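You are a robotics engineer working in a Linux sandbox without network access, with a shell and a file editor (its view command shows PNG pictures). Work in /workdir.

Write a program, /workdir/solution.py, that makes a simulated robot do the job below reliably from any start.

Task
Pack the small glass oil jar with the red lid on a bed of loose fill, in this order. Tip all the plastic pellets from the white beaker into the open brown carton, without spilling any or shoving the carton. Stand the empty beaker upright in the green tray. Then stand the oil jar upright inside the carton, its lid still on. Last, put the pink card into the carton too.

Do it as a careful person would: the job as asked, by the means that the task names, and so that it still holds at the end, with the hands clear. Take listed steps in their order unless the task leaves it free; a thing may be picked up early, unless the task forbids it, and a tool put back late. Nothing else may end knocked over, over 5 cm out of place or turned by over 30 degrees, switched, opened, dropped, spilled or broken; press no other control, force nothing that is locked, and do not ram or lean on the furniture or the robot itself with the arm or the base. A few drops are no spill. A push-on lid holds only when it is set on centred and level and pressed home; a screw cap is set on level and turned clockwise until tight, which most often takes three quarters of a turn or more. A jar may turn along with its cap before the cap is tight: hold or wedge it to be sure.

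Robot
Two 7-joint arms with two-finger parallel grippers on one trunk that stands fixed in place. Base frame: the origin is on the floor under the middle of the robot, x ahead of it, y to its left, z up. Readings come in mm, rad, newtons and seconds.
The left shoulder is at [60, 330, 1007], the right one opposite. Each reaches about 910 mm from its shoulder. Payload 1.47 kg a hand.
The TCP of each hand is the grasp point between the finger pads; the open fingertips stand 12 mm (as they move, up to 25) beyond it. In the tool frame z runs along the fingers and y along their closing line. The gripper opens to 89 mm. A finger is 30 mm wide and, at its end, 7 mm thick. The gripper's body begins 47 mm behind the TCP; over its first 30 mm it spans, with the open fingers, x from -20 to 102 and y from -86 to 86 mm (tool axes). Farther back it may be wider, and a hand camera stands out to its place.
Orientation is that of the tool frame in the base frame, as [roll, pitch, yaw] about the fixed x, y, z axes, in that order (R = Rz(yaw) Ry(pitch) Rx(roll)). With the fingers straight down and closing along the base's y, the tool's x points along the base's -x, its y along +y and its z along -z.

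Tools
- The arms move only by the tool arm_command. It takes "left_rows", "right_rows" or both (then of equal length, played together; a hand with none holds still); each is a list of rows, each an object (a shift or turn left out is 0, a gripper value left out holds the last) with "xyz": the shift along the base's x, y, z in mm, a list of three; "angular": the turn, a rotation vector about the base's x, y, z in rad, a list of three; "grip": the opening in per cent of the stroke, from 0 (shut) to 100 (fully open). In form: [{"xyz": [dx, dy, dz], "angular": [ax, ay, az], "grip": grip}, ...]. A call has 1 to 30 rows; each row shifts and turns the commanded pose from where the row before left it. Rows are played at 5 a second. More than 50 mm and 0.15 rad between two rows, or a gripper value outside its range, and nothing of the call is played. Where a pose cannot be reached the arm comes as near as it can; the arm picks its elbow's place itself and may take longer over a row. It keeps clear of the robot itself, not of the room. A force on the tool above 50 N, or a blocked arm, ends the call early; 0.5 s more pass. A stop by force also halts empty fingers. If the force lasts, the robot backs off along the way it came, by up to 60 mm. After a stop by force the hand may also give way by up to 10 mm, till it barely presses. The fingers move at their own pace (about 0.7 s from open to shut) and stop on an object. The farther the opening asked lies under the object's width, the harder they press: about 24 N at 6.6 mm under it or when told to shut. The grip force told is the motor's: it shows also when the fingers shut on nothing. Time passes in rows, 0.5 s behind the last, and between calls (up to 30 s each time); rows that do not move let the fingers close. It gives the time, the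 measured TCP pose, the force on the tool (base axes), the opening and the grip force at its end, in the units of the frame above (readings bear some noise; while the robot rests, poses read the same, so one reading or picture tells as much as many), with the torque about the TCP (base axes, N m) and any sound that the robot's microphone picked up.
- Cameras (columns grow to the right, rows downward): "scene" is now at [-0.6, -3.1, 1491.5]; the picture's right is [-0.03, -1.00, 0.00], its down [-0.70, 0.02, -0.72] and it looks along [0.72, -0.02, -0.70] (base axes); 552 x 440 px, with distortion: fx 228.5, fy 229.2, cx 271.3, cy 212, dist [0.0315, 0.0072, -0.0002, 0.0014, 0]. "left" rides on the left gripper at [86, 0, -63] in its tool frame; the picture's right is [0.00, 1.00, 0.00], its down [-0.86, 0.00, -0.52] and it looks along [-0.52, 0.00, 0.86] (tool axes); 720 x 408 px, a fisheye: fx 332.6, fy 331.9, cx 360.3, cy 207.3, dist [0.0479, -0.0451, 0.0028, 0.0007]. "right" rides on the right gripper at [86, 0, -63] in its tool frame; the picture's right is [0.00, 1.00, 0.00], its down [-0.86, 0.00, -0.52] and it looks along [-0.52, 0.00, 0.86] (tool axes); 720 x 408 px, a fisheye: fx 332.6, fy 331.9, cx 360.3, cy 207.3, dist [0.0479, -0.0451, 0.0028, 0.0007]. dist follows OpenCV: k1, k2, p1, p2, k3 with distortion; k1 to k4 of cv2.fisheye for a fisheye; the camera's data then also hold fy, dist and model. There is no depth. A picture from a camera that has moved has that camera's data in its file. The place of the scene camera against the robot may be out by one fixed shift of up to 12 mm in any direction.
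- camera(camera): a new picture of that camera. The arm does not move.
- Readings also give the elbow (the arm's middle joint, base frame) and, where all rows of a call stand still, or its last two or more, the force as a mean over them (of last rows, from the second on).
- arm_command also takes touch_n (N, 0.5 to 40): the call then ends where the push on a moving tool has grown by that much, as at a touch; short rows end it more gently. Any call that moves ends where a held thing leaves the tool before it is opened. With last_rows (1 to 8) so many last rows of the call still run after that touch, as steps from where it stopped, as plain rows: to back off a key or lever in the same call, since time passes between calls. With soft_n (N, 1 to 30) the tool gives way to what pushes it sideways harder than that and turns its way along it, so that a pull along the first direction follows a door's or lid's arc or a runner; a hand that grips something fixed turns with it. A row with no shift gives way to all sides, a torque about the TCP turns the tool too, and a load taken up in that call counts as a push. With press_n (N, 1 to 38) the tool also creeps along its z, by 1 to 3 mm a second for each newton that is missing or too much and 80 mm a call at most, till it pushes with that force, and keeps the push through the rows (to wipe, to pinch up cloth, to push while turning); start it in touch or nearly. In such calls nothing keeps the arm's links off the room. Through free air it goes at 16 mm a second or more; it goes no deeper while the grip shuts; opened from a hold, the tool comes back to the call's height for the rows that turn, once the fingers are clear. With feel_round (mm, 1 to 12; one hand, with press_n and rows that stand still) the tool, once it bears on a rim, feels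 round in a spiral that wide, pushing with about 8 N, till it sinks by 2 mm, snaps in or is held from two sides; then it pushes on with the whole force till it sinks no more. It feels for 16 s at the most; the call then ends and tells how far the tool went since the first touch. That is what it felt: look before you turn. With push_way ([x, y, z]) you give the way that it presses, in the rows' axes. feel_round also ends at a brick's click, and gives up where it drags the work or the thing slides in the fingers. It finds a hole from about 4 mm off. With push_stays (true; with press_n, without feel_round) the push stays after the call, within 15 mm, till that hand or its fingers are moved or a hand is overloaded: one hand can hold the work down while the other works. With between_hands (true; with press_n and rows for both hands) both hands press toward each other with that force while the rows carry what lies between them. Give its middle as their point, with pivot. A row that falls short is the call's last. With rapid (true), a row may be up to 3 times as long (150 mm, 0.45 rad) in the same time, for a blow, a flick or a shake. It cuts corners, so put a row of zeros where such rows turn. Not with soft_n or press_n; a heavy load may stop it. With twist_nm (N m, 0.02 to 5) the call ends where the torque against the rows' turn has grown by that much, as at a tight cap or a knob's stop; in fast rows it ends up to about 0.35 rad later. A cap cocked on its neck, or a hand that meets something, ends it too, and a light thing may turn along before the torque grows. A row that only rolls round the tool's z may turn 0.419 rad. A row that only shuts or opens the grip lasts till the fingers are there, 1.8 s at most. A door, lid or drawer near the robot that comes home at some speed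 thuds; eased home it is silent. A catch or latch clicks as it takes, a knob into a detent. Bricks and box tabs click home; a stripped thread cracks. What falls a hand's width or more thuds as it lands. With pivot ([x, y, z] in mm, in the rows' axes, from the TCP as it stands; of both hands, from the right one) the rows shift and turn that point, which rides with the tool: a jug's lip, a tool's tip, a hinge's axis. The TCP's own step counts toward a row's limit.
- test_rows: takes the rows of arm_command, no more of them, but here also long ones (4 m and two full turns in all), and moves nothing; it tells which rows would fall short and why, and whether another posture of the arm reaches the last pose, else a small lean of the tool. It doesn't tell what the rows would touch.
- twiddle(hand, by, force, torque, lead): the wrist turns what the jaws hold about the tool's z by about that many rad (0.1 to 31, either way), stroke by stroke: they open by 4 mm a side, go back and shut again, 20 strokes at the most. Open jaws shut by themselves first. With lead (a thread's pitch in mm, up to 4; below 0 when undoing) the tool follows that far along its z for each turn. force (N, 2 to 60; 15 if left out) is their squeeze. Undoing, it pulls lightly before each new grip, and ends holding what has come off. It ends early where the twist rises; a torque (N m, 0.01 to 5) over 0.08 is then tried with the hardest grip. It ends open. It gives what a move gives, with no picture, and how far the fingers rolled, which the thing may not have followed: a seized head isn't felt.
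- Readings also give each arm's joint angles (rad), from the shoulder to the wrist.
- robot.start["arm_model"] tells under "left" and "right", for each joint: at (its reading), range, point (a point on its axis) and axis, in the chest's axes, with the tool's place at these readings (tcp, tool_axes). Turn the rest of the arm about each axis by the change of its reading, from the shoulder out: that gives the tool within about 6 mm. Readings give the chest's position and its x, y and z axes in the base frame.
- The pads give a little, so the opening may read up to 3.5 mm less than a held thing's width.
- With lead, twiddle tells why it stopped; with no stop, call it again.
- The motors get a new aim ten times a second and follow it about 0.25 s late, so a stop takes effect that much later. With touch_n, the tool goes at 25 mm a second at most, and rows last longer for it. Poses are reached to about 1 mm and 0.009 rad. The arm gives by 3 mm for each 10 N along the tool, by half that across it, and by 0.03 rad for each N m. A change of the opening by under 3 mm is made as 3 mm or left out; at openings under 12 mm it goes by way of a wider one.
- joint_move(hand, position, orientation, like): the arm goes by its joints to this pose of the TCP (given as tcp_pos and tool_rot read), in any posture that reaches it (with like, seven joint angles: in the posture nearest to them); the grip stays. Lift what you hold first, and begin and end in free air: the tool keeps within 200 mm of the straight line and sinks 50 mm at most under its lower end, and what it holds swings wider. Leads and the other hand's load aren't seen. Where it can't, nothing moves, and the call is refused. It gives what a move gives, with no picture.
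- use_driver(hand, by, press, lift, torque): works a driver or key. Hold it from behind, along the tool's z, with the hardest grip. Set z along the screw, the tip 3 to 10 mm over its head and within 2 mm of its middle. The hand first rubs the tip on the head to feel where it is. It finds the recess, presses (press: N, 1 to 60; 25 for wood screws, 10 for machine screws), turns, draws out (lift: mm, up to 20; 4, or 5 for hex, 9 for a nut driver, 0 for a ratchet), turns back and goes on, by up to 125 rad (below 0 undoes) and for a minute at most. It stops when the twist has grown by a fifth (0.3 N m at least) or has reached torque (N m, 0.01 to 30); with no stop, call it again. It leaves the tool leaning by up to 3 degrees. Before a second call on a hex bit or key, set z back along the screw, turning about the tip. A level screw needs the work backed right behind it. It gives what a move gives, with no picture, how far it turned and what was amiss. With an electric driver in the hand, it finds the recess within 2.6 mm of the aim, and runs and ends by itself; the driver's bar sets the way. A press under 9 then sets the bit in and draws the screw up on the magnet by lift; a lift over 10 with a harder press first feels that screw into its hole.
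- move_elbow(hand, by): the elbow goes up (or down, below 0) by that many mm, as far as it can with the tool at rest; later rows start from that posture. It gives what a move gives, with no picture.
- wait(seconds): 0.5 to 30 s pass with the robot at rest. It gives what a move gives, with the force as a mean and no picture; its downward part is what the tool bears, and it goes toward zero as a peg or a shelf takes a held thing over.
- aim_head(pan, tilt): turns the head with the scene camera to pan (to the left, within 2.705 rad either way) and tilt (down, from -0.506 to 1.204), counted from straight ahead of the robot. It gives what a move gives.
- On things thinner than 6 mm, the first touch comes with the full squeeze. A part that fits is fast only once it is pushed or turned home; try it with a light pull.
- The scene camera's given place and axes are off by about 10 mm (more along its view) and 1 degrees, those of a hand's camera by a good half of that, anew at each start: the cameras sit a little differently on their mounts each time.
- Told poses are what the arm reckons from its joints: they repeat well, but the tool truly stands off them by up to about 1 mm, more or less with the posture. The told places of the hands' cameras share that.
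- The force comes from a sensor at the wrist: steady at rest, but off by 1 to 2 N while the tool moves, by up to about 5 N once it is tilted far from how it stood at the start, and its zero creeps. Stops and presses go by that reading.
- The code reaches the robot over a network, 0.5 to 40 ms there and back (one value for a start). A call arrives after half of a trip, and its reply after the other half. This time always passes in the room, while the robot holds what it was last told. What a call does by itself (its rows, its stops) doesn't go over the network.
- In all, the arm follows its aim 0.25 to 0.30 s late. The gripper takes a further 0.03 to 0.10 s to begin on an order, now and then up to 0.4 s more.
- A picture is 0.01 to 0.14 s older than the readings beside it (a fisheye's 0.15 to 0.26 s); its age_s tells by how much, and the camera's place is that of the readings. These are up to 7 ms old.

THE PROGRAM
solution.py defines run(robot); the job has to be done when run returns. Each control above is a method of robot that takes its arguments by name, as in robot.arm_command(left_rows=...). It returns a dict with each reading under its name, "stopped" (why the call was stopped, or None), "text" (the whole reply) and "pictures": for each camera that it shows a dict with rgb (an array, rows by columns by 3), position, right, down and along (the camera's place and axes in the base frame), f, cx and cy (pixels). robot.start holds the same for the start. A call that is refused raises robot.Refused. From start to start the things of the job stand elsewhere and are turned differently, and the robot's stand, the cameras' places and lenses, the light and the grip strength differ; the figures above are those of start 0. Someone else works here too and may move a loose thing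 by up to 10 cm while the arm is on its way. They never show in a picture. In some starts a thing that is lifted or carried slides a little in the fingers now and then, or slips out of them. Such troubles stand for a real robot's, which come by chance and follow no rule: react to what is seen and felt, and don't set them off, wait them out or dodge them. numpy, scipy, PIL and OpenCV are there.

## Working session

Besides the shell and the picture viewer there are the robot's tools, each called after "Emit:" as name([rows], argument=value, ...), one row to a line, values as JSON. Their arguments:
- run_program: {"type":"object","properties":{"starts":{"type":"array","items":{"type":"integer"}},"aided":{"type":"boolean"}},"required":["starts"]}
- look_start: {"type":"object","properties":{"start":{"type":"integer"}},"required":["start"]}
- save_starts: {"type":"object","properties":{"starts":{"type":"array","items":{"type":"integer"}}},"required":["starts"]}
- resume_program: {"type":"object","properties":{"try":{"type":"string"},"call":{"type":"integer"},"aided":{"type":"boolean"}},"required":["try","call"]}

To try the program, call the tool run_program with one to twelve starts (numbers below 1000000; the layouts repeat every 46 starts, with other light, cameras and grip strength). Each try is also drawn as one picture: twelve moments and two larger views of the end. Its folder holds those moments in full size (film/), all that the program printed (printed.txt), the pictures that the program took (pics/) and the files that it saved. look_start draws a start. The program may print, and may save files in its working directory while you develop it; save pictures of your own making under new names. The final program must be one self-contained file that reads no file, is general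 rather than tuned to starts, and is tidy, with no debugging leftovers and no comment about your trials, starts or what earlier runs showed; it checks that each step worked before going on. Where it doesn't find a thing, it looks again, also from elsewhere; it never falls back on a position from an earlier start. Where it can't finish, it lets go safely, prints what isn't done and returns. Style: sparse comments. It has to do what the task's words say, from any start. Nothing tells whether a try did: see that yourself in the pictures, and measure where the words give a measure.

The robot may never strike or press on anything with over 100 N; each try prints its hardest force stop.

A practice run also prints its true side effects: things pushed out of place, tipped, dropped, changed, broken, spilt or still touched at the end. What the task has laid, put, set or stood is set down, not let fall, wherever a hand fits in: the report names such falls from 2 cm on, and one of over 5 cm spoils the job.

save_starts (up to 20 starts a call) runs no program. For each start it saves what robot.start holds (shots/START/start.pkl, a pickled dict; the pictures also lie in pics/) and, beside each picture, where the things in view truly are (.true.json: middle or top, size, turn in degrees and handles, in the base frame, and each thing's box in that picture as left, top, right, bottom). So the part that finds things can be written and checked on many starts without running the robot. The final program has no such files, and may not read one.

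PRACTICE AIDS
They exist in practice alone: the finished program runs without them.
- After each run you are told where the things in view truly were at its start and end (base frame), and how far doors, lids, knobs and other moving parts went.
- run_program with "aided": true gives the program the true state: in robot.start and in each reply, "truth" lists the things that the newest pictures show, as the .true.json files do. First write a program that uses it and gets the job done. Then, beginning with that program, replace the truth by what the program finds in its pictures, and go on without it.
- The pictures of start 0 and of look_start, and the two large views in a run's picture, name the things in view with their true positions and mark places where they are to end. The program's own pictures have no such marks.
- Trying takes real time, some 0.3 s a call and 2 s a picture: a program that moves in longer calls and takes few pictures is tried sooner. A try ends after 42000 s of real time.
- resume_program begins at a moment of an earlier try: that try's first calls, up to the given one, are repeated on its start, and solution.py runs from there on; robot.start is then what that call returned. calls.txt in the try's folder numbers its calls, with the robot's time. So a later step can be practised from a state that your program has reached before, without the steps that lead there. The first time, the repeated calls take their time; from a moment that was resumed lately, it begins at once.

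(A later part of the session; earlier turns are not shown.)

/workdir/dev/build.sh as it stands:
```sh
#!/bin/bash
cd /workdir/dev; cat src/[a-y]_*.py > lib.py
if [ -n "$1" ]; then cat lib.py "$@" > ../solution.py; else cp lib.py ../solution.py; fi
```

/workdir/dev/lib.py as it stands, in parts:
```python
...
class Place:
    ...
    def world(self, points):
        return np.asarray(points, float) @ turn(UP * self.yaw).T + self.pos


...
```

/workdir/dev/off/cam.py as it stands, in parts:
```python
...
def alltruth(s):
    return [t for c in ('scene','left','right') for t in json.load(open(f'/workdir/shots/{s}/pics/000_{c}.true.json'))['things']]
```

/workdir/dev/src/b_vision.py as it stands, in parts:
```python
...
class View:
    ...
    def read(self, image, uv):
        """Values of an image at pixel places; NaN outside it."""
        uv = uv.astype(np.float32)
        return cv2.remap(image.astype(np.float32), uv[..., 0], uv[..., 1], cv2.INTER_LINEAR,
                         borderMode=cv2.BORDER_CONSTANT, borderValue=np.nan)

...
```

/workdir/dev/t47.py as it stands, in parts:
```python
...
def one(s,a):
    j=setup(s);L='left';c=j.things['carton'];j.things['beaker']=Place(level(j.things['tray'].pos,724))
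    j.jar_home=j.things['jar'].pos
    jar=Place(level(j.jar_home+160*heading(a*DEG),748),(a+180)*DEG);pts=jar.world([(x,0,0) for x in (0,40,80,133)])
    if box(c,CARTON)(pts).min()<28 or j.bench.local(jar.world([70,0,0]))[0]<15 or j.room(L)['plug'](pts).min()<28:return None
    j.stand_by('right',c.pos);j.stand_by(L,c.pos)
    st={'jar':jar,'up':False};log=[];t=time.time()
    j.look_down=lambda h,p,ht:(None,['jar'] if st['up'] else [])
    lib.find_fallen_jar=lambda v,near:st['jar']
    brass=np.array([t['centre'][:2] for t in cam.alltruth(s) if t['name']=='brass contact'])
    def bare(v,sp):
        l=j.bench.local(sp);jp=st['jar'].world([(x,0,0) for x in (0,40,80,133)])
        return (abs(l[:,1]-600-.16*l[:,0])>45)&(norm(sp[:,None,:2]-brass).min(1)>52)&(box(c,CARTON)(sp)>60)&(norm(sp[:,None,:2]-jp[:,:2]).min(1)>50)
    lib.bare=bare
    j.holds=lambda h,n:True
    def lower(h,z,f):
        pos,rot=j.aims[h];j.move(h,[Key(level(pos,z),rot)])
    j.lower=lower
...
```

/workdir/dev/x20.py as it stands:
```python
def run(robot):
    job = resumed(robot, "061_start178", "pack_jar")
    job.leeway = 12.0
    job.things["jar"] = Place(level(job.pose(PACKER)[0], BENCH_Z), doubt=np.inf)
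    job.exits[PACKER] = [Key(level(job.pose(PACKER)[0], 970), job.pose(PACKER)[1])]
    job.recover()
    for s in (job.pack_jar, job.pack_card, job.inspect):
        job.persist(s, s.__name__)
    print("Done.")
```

```bash
cd /workdir/dev; python3 - <<'E'
s=open('t47.py').read()
s=s.replace("np.array([t['centre'][:2] for t in cam.alltruth(s) if t['name']=='brass contact'])","j.bench.world([(275,520,0),(265,570,0),(315,590,0),(350,575,0),(420,420,0),(400,340,0)])[:,:2]")
open('t47.py','w').write(s)
E
(timeout 575 python3 -W ignore t47.py "range(0,46,4)" > a.txt 2>&1 & timeout 575 python3 -W ignore t47.py "range(2,46,4)" > b.txt 2>&1; wait); cat a.txt b.txt | sort -n | cut -c1-150; cat a.txt b.txt | grep -c OK;  cat a.txt b.txt | grep -c FAIL
```

```text
0 0 reach 738 gap 103 OK g-20 lay2 g15 UP67 cpu 16
0 120 reach 585 gap 89 OK g3 UP67 cpu 4
0 300 reach 696 gap 60 OK g-20 lay2 g3 UP67 cpu 26
0 60 reach 688 gap 109 OK g3 UP67 cpu 5
2 274 reach 587 gap 7 OK !the fallen jar is out  g-20 lay109 g3 UP138 cpu 17
2 334 reach 669 gap 130 OK g3 UP105 cpu 5
4 248 reach 538 gap 6 OK !the fallen jar is out  !the fallen jar is out  g-20 lay142 g15 UP70 cpu 19
4 308 reach 641 gap 107 OK g3 UP73 cpu 4
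4 8 reach 698 gap 181 OK g-20 lay72 g15 UP70 cpu 19
6 282 reach 517 gap 0 FAIL !the fallen jar is out  !the fallen jar is out  !the fallen jar is out  cpu 7
6 342 reach 578 gap 49 OK g15 UP105 cpu 3
6 42 reach 552 gap 71 OK g15 UP67 cpu 4
8 136 reach 563 gap 89 OK g3 lay36 g30 UP67 cpu 16
8 16 reach 731 gap 112 OK g-20 lay2 g15 UP66 cpu 23
8 316 reach 708 gap 86 OK g3 lay0 g30 UP67 cpu 12
8 76 reach 665 gap 112 OK g-20 lay2 g15 UP66 cpu 24
10 290 reach 638 gap 65 OK g15 UP102 cpu 4
10 350 reach 693 gap 128 OK g-20 lay2 g3 UP41 cpu 16
10 50 reach 658 gap 135 OK g-20 lay36 g30 UP32 cpu 19
12 144 reach 572 gap 155 OK g30 UP5 cpu 6
12 204 reach 568 gap 19 OK g3 UP174 cpu 5
12 24 reach 749 gap 178 OK g-20 lay2 g3 UP66 cpu 27
12 264 reach 661 gap 58 OK g15 UP66 cpu 4
12 324 reach 746 gap 156 OK g-20 lay2 g3 UP77 cpu 24
14 178 reach 589 gap 122 OK g30 UP5 cpu 6
14 238 reach 644 gap 53 OK g15 UP104 cpu 5
14 298 reach 746 gap 189 OK g-20 lay107 g15 UP75 cpu 26
14 358 reach 795 gap 214 OK g-35 lay39 g3 UP69 cpu 24
14 58 reach 751 gap 220 OK g-20 lay106 g30 UP5 cpu 25
16 152 reach 542 gap 49 OK g30 UP68 cpu 4
16 272 reach 663 gap 33 FAIL !the fallen jar is out  !the fallen jar is out  !the fallen jar is out  cpu 6
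16 32 reach 720 gap 78 OK g-20 lay2 g3 UP6 cpu 19
16 332 reach 735 gap 63 OK g-20 lay106 g15 UP41 cpu 16
16 92 reach 629 gap 72 OK g-20 lay2 g3 UP6 cpu 17
18 186 reach 600 gap 55 OK g30 UP5 cpu 6
18 246 reach 652 gap 71 OK g15 UP138 cpu 3
18 306 reach 754 gap 202 OK g-20 lay108 g30 UP5 cpu 18
18 6 reach 806 gap 223 OK g-35 lay177 g30 UP5 cpu 22
18 66 reach 765 gap 220 OK g-20 lay106 g30 UP5 cpu 27
20 100 reach 716 gap 254 OK g-20 lay106 g30 UP5 cpu 19
20 160 reach 629 gap 165 OK g3 UP138 cpu 5
20 220 reach 646 gap 80 OK g15 UP140 cpu 4
20 280 reach 745 gap 196 OK g3 UP138 cpu 4
20 340 reach 820 gap 253 OK g-35 lay110 g15 UP108 cpu 17
20 40 reach 807 gap 267 OK g-35 lay111 g15 UP33 cpu 18
22 134 reach 600 gap 92 OK g-20 lay106 g30 UP70 cpu 10
22 14 reach 765 gap 107 OK g-20 lay70 g15 UP182 cpu 13
22 254 reach 639 gap 14 FAIL !the fallen jar is out  !the fallen jar is out  !the fallen jar is out  cpu 4
22 314 reach 736 gap 84 OK g-20 lay106 g30 UP70 cpu 11
22 74 reach 703 gap 111 OK g-20 lay178 g15 UP182 cpu 13
24 108 reach 552 gap 61 OK g-20 lay72 g3 UP31 cpu 18
24 348 reach 689 gap 59 OK g-20 lay70 g30 UP104 cpu 17
24 48 reach 652 gap 73 OK g3 lay72 g15 UP67 cpu 14
26 22 reach 669 gap 93 OK g3 UP102 cpu 4
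26 322 reach 652 gap 76 OK g15 UP68 cpu 2
28 116 reach 604 gap 106 OK g-35 lay3 g3 UP66 cpu 14
28 176 reach 538 gap 20 OK g-20 lay2 g3 UP6 cpu 18
28 296 reach 692 gap 96 OK g15 UP175 cpu 3
28 356 reach 744 gap 127 OK g-20 lay74 g3 UP114 cpu 18
28 56 reach 704 gap 129 OK g-20 lay2 g3 UP66 cpu 20
30 150 reach 609 gap 6 FAIL !the fallen jar is out  !the fallen jar is out  !the fallen jar is out  cpu 4
30 270 reach 699 gap 0 FAIL !the fallen jar is out  !the fallen jar is out  !the fallen jar is out  cpu 3
30 30 reach 787 gap 89 OK g-20 lay2 g3 UP183 cpu 9
30 330 reach 784 gap 74 OK g-20 lay2 g3 UP183 cpu 8
30 90 reach 705 gap 77 OK g-20 lay2 g3 UP183 cpu 8
32 244 reach 502 gap 52 OK g3 UP140 cpu 4
32 304 reach 604 gap 173 OK g15 UP73 cpu 3
32 4 reach 650 gap 224 OK g3 UP72 cpu 4
34 158 reach 555 gap 117 FAIL !the fallen jar is out  !the fallen jar is out  !the fallen jar is out  cpu 4
34 278 reach 654 gap 32 OK g15 UP175 cpu 2
34 338 reach 735 gap 156 OK g-20 lay73 g15 UP72 cpu 13
34 38 reach 733 gap 176 OK g-20 lay72 g15 UP69 cpu 13
36 12 reach 695 gap 133 OK g3 UP6 cpu 5
36 132 reach 525 gap 99 OK g3 UP31 cpu 4
36 312 reach 676 gap 111 OK g3 UP41 cpu 4
36 72 reach 626 gap 131 OK g-20 lay2 g15 UP6 cpu 21
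38 106 reach 516 gap 57 OK g15 UP67 cpu 4
38 346 reach 643 gap 48 OK g3 UP72 cpu 3
38 46 reach 613 gap 66 OK g3 UP67 cpu 4
40 20 reach 793 gap 74 OK g-20 lay106 g15 UP78 cpu 12
42 114 reach 494 gap 91 OK g15 UP6 cpu 5
42 294 reach 597 gap 16 FAIL !the fallen jar is out  !the fallen jar is out  !the fallen jar is out  cpu 6
42 354 reach 642 gap 90 OK g3 UP102 cpu 3
42 54 reach 596 gap 104 OK g3 UP30 cpu 4
77
7
```

```bash
cd /workdir/dev; ./build.sh dbg.py x20.py
```

```text
(no output)
```

Emit:
resume_program(try="059_start178", call=107, aided=true)

```text
start 178: the program ran to its end; ended at 431 s after 144 calls; force stops 0; side effects: none; picture: runs/063_start178/film.png
truly, at the start (base frame, mm): pellet beaker middle [651.0, -191.0, 785.0], turned -99.0 degrees; packing carton middle [566.0, 165.0, 780.0], turned 152.0 degrees; tray middle [844.0, -372.0, 737.0], turned -14.0 degrees; oil jar middle [756.0, 270.0, 782.0], turned -101.0 degrees; lot card middle [445.0, 3.0, 721.0], turned 146.0 degrees
truly, at the end (base frame, mm): pellet beaker middle [844.0, -387.0, 789.0], turned -139.0 degrees; packing carton middle [566.0, 165.0, 780.0], turned 152.0 degrees; tray middle [844.0, -373.0, 737.0], turned -14.0 degrees; oil jar middle [635.0, 131.0, 798.0], turned 173.0 degrees; lot card middle [518.0, 208.0, 726.0], turned -122.0 degrees; lid middle [635.0, 131.0, 865.0], turned 173.0 degrees
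Done.
```

```bash
cd /workdir/dev; sed -n '/step pack_jar/,/step pack_card/p' ../runs/063_start178/dbg.txt | cut -c1-200 | grep -v "plan \[\(3\|14\)\]"; ls ../runs | tr '\n' ' ' | cut -c1-3000
```

```text
   step pack_jar at call 69
   grip 70 left 76.3 0.0 [-0.3, -0.5, 0.1] [762.4, 263.0, 970.1]
   look 73 t=177 from [ 764.  263. 1139.] tray [-0.4 -2.1]
   find_fallen_jar Place(pos=array([885.1, 366.8, 748. ]), yaw=np.float64(3.839724354387525), doubt=0.0)
   look 76 t=181 from [ 886.  368. 1049.]
   find_fallen_jar Place(pos=array([881. , 361.7, 748. ]), yaw=np.float64(3.839724354387525), doubt=0.0)
   plan [189] (1.51, [0.3, 0.6, -0.4, 1.6, 1.7, 0.7, -1.9]) (0.4s)
   plan [189] (1.69, [-0.2, 0.6, 0.2, 1.7, 2.0, 0.7, -2.4]) (0.3s)
   plan [189] (2.75, [0.7, 0.6, -1.0, 2.2, 2.4, 1.4, -2.4]) (0.3s)
   plan [1638] (3.87, 'direct') (3.5s)
   grip 80 left 54.4 24.6 [-0.5, -0.4, 0.2] [834.3, 325.1, 753.7]
   MOVED 81 arm_command jar [ 1.  0. 12.] to [830. 319. 759.] tilt 89 yaw -50.0
   MOVED 82 arm_command jar [  0.   0. 178.] to [830. 319. 937.] tilt 89 yaw -50.0
   plan [1638] (3.72, 'direct') (3.6s)
   MOVED 83 arm_command jar [-152.   14.  -29.] to [678. 333. 908.] tilt 89 yaw 31.0
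   MOVED 84 arm_command jar [   0.    1. -119.] to [678. 334. 789.] tilt 89 yaw 31.0
   MOVED 85 arm_command jar [  0.   0. -41.] to [678. 334. 748.] tilt 89 yaw 31.0
   stop 85 arm_command stopped in row 26 (left hand): TOUCH [([0.0, -0.3, -1.6], [0.02, 0.0, -0.01], [673.9, 340.1, 754.2])]
   rise fallen jar 0.6
   release fallen jar [([675.0, 339.0, 754.0], 70), ([686.0, 320.0, 814.0], 70), ([686.0, 320.0, 914.0], 70)]
   grip 86 left 76.0 0.0 [-0.2, 0.0, 0.6] [673.9, 340.1, 754.2]
   grip 89 left 76.0 0.0 [0.0, -0.1, 0.2] [684.6, 320.6, 913.7]
   look 92 t=223 from [ 674.  339. 1138.] carton [ 1.2 -0.8]
   find_fallen_jar Place(pos=array([641.5, 391.9, 748. ]), yaw=np.float64(5.235987755982989), doubt=0.0)
   look 95 t=226 from [ 640.  391. 1049.]
   find_fallen_jar Place(pos=array([642.2, 389.1, 748. ]), yaw=np.float64(5.305800926062762), doubt=0.0)
   plan [224] (1.52, [0.1, 0.9, -0.1, 1.0, -1.1, 0.5, 1.5]) (0.5s)
   plan [224] (3.68, [0.6, 0.5, -0.8, 2.0, 2.2, 1.0, -2.3]) (0.4s)
   plan [224] None (0.4s)
   grip 99 left 55.3 24.5 [-0.4, -0.3, 0.7] [672.2, 342.6, 752.9]
   MOVED 100 arm_command jar [-1.  0. 12.] to [678. 334. 760.] tilt 89 yaw 33.0
   MOVED 101 arm_command jar [  1.   0. 179.] to [679. 334. 939.] tilt 89 yaw 33.0
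   plan [224] (2.62, [0.4, 0.3, -0.6, 2.1, 2.1, 0.9, -2.4]) (0.4s)
   MOVED 102 joint_move jar [ -19. -121.   15.] to [660. 213. 954.] tilt 100 yaw 0.0
   MOVED 103 joint_move jar [ -18. -119.   57.] to [ 642.   94. 1011.] tilt 96 yaw -27.0
   MOVED 104 joint_move jar [ -8. -51.  35.] to [ 634.   43. 1046.] tilt 74 yaw 158.0
   MOVED 105 joint_move jar [  6. -30.  40.] to [ 640.   13. 1086.] tilt 48 yaw 162.0
   MOVED 106 joint_move jar [  53.  295. -140.] to [693. 308. 946.] tilt 1 yaw -153.0
   MOVED 107 arm_command jar [   0.   -1. -116.] to [693. 307. 830.] tilt 1 yaw -153.0
   MOVED 108 arm_command jar [  1.   0. -47.] to [694. 307. 783.] tilt 1 yaw -153.0
   stop 108 arm_command stopped in row 29 (left hand): TOUCH [([0.1, -0.5, -0.5], [0.05, 0.04, 0.04], [690.0, 309.5, 793.4])]
   rise fallen jar -4.2
   release fallen jar [([689.0, 310.0, 798.0], 15), ([637.0, 343.0, 814.0], 15), ([637.0, 343.0, 914.0], 15)]
   grip 109 left 76.3 0.1 [-0.3, -0.3, 0.8] [689.1, 310.0, 792.7]
   grip 113 left 76.3 0.0 [-0.2, -0.3, 0.2] [636.6, 342.8, 913.2]
   look 118 t=275 from [ 691.  311. 1139.] carton [ 1.3 -1. ] tray [-0.4 -2.1] jar [ 1.6 -0.6]
   look 122 t=280 from [ 570.  163. 1109.] carton [ 1.6 -0.4] jar [2.5 0.1] card [ 1.5 -1.7]
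   grip 123 left 88.4 0.1 [0.1, -0.2, 0.5] [547.9, 185.7, 1007.3]
   look 125 t=282 from [ 570.  163. 1109.] carton [ 1.6 -0.5] jar [2.5 0.1] card [ 1.5 -1.7]
   plan [13, 13] (0.21, 'direct') (1.3s)
   plan [13, 13] (0.49, [0.5, 0.8, -0.9, 1.1, 0.6, 1.5, 1.3]) (1.0s)
   plan [13, 13] (0.21, 'direct') (1.2s)
   look 128 t=290 from [ 782.  328. 1040.] carton [ 1.6 -0.5] jar [ 1.5 -0.5]
   look 131 t=294 from [781. 327. 944.] jar [ 1.1 -0.6]
   grip 133 left 55.6 24.8 [0.3, -0.2, 0.3] [694.9, 306.7, 818.4]
   INHAND 134 jar [ 0.  -0.1 36. ] tilt 0 tooltilt -90 0 w 55.6
   lid_sag 0
   plan [13] (0.05, 'direct') (0.1s)
   look 140 t=305 from [ 320. -377. 1207.] carton [ 1.6 -0.5] tray [-1.8  2.5] beaker [ 1.  -1.7] card [ 1.5 -1.7]
   lid_sag 0
   stop 144 arm_command stopped in row 26 (left hand): TOUCH [([0.1, -0.3, 1.6], [0.02, -0.02, 0.0], [634.2, 131.8, 833.5])]
   rise jar 1.5
   release jar [([634.0, 131.0, 832.0], 90), ([634.0, 131.0, 902.0], 90), ([634.0, 131.0, 972.0], 90)]
   grip 145 left 76.3 0.1 [-0.3, -0.2, 0.3] [633.8, 130.9, 832.8]
   look 149 t=320 from [ 717.  103. 1033.] carton [1.4 0.1] jar [ 0.2 -0. ] card [ 0.8 -3.2]
   step pack_card at call 149
004_start0 005_start0 006_start0 007_start0 008_start0 009_start0 009_start11 009_start17 009_start4 010_start0 011_start0 012_start0 013_start0 013_start1 013_start2 013_start3 014_start0 014_start1 014_start2 014_start3 014_start4 014_start5 015_start0 015_start1 015_start4 015_start5 016_start0 017_start4 018_start4 019_start4 020_start1 020_start3 020_start4 020_start5 020_start6 020_start7 021_start1 022_start3 022_start5 022_start6 022_start8 023_start10 023_start11 023_start12 023_start13 023_start14 023_start15 023_start16 023_start17 023_start18 023_start19 023_start20 023_start9 024_start15 025_start8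 026_start13 026_start15 026_start21 026_start22 026_start23 026_start24 027_start15 027_start22 027_start25 027_start26 027_start27 027_start28 027_start29 027_start30 027_start31 027_start32 027_start33 027_start34 028_start33 029_start33 030_start33 031_start34 032_start34 033_start34 034_start34 035_start33 035_start34 035_start35 035_start36 035_start37 035_start38 035_start39 035_start40 035_start41 035_start42 035_start43 035_start44 036_start13 036_start2 036_start27 036_start33 036_start39 036_start4 036_start41 036_start45 037_start13 037_start15 037_start18 037_start2 037_start33 037_start41 037_start45 037_start7 038_start0 038_start1 038_start3 039_start100 039_start101 039_start102 039_start103 039_start104 039_start105 039_start106 039_start107 039_start108 039_start109 039_start110 039_start111 040_start102 040_start103 040_start106 040_start111 041_start111 042_start106 043_start103 044_start112 044_start113 044_start114 044_start115 044_start116 044_start117 044_start118 044_start119 044_start120 044_start121 044_start122 044_start123 045_start106 046_start106 047_start103 048_start230 048_start236 048_start239 048_start243 048_start245 048_start249 048_start251 048_start252 048_start256 048_start260 048_start271 048_start275 049_start124 049_start125 049_start126 049_start127 049_start128 049_start129 049_start130 049_start131 049_start132 049_start133 049_start134 049_start135 050_start126 051_start126 052_start275 053_start275 054_start275 055_start136 055_start137 055_start138 055_start139 055_start140 055_start141 055_start142 055_start143 055_start144 055_start145 055_start160 055_start167 056_start146 056_start147 056_start148 056_start149 056_start150 056_start151 056_start152 056_start153 056_start154 056_start155 056_start156 056_start157 057_start150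 058_start158 058_start159 058_start161 058_start162 058_start163 058_start164 058_start165 058_start166 058_start168 058_start169 058_start170 059_start171 059_start172 059_start173 059_start174 059_start175 059_start176 059_start177 059_start178 059_start179 059_start180 059_start181 060_start178 061_start178 062_start178 063_start178 
```

View /workdir/runs/063_start178/film.png

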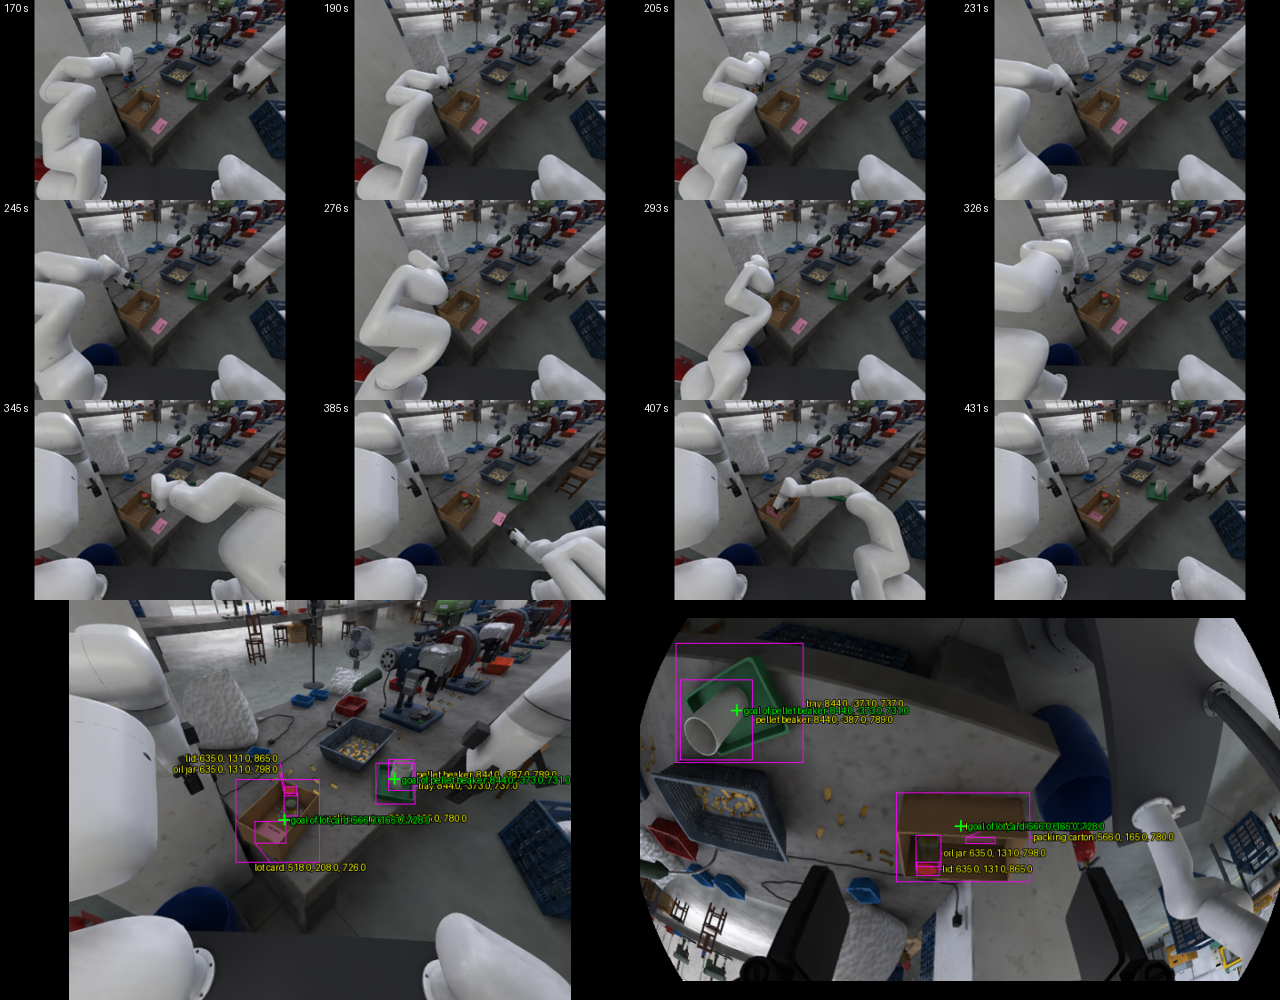

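```bash
cd /workdir/dev; ./build.sh; diff <(cat src_v6/[a-y]_*.py) ../solution.py | head -10 >/dev/null; diff sol_055.py ../solution.py; for d in 027_start33 027_start34; do echo == $d; grep -nE "step pack_jar|left the tool|MOVED.*jar" ../runs/$d/dbg.txt | cut -c1-150 | head -8; done; grep -l "027_start3" x*.py
```

```text
294a295,300
> def bare(view, spots):
>     """Which of these spots of the bench show as plain as most of it, with nothing lying there."""
>     light = view.sample(view.light, spots[:, None] + np.vstack([circle(r, 2 * r) for r in range(3, 36, 3)]))
>     return np.all(abs(light - np.nanmedian(light)) < 0.42, 1)
> 
> 
680a687,689
>     def cost(self, hand, routes):
>         return (self.plan(hand, [routes]) or [np.inf])[0]
> 
791c800,801
<             return (x > -20) & (x < 1100) & (y > -40) & (y < 750) & (norm((points - middle)[..., :2]) < span)
---
>             reach = np.min([norm((points - arm.points[0])[..., :2]) for arm in self.arms.values()], 0)
>             return (x > -20) & (y > -40) & (y < 750) & (reach < 1020) & (norm((points - middle)[..., :2]) < span)
876a887,888
> # Where a fallen jar may be put on the bench, counted from its first place.
> JAR_SPOTS = np.vstack([np.zeros(3)] + [circle(36 * ring, 6 * ring) for ring in range(1, 6)])
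908a921
>         self.bare = norm(JAR_SPOTS) == 0
1204,1205c1217,1218
<     def fallen_stands(self, dip):
<         """Ways to stand the jar near its first place, or, if the hand would then point up, to lay it there handily."""
---
>     def fallen_puts(self, dip, regrips):
>         """Ways to stand the jar near its first place; with regrips (costs by dip), to lay it there and take it anew."""
1207,1211c1220,1225
<         spots = [self.jar_home + offset for offset in np.vstack([np.zeros(3), circle(70, 6)])]
<         for foot in (spot for spot in spots if self.bench.local(spot)[0] > 45):
<             for yaw in self.headings(PACKER, foot, 90, 30):
<                 rot, pos, cost = tool(yaw, dip), foot + UP * FALLEN_HOLD, norm(foot - self.jar_home) / 150
<                 if dip < 0:
---
>         spots = self.jar_home + JAR_SPOTS[self.bare]
>         spots = spots[(self.bench.local(spots)[:, 0] > 45) & (box(self.things["carton"], CARTON)(spots) > 40)]
>         for foot in spots[::1 + len(spots) // 20] if regrips else spots:
>             for yaw in self.headings(PACKER, foot, 180 if regrips else 90, 30):
>                 rot, pos, sequels = tool(yaw, dip), foot + UP * FALLEN_HOLD, [Route([])]
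>                 if regrips:
1214c1228,1229
<                     cost = (self.plan(PACKER, [self.fallen_grasps(laid, 15 * DEG)]) or [np.inf])[0]
---
>                     sequels = [replace(route, cost=route.cost + regrips[other])
>                                for other in regrips for route in self.fallen_grasps(laid, other)]
1217,1218c1232,1233
<                         Key(near, rot, 76, skip=("jar", "bench")), Key(near + UP * 140, rot, 76, skip=("jar",))]
<                 routes.append(Route(keys, cost))
---
>                         Key(near, rot, 76, skip=("jar",)), Key(near + UP * 100, rot, 76, skip=("jar",))]
>                 routes += [Route(keys + then.keys, norm(foot - self.jar_home) / 150 + then.cost) for then in sequels]
1220a1236,1249
>     def choose_righting(self, jar):
>         """Grasps for a lying jar and the ways on: to stand it if a grasp allows that, else to lay it more handily."""
>         dips = np.array([30, 15, 3, -20, -35, -48]) * DEG
>         grasps = {dip: self.cost(PACKER, self.fallen_grasps(jar, dip)) for dip in dips}
>         stands = {dip: self.cost(PACKER, self.fallen_puts(dip, {})) for dip in dips[dips > 0]}
>         cost, dip = min((grasps[dip] + stands[dip], dip) for dip in stands)
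>         if cost < np.inf:
>             return self.fallen_grasps(jar, dip), self.fallen_puts(dip, {})
>         for dip in (dip for dip in dips[1:] if grasps[dip] < np.inf):
>             lays = self.fallen_puts(dip, {other: min(stands[other], 7 - other) for other in stands if other > dip})
>             if self.plan(PACKER, [lays]):
>                 return self.fallen_grasps(jar, dip), lays
>         self.give_up("the fallen jar is out of reach")
> 
1225a1255
>         self.bare |= bare(view, self.jar_home + JAR_SPOTS)
1231,1241c1261,1267
<         for dip in np.array([15, 0, 25, -20, -35]) * DEG:
<             grasps = self.fallen_grasps(jar, dip)
<             self.rightings = self.plan(PACKER, [grasps]) and self.fallen_stands(dip)
<             if self.rightings and self.plan(PACKER, [self.rightings]):
<                 keys = self.begin(PACKER, [grasps])
<                 self.exits[PACKER] = keys[:1]
<                 self.move(PACKER, [replace(keys[1], pos=keys[1].pos - 55 * keys[1].rot[:, 2])], step=16)
<                 if self.move(PACKER, keys[1:2], step=4, touch_n=4):
<                     raise Trouble("the fingers met something beside the fallen jar")
<                 return self.lift(PACKER, "fallen jar", 0, keys[2])
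<         self.give_up("the fallen jar is out of reach")
---
>         grasps, self.rightings = self.choose_righting(jar)
>         keys = self.begin(PACKER, [grasps])
>         self.exits[PACKER] = keys[:1]
>         self.move(PACKER, [replace(keys[1], pos=keys[1].pos - 55 * keys[1].rot[:, 2])], step=16)
>         if self.move(PACKER, keys[1:2], step=4, touch_n=4):
>             raise Trouble("the fingers met something beside the fallen jar")
>         self.lift(PACKER, "fallen jar", 0, keys[2])
1253c1279
<             self.release(PACKER, 76, keys[1:])
---
>             self.release(PACKER, 76, keys[1:4])
1348c1374
<                 self.lay_costs[pinch.kind] = (self.plan(POURER, [self.card_lays(pinch)]) or [np.inf])[0]
---
>                 self.lay_costs[pinch.kind] = self.cost(POURER, self.card_lays(pinch))
== 027_start33
31:   step pack_jar at call 63
50:   MOVED 88 arm_command jar [  -1.    0. -101.] to [519. 337. 782.] tilt 0 yaw -134.0
64:   MOVED 103 arm_command jar [   0.    1. -100.] to [518. 338. 782.] tilt 0 yaw -130.0
76:   stop 115 arm_command stopped in row 7 (left hand): the held thing left the tool [([-0.7, -0.2, -0.1], [0.01, -0.11, 0.01], [520.1, 336.2, 935.9]
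77:pack_jar: stopped in row 7 (left hand): the held thing left the tool; the commanded pose is now the measured one
== 027_start34
30:   step pack_jar at call 62
50:   MOVED 87 arm_command jar [  91.   -3. -144.] to [791. 398. 752.] tilt 86 yaw -87.0
x12.py
```

```bash
cd /workdir/dev && ./build.sh && cd .. && wc -l solution.py && grep -n "open(\|truth\|dbg\|imwrite\|pickle" solution.py; awk 'length>120' solution.py | wc -l; cp solution.py dev/sol_064.py; python -m pyflakes solution.py 2>&1 | head; cat dev/sum.sh; ls | tail -20
```

```text
1582 solution.py
0
python3.13: No module named pyflakes
#!/bin/bash
# summary of a try
for d in /workdir/runs/$1_start*; do echo "--- $(basename $d)"; grep -E "${2:-MOVED|INHAND|rise|bed|pink|^[a-z]|   card|text|JM|pinch|side|stop}" $d/dbg.txt | grep -v "TOUCH" | cut -c1-${3:-150}; done
dev
pics
runs
shots
solution.py
start0
```

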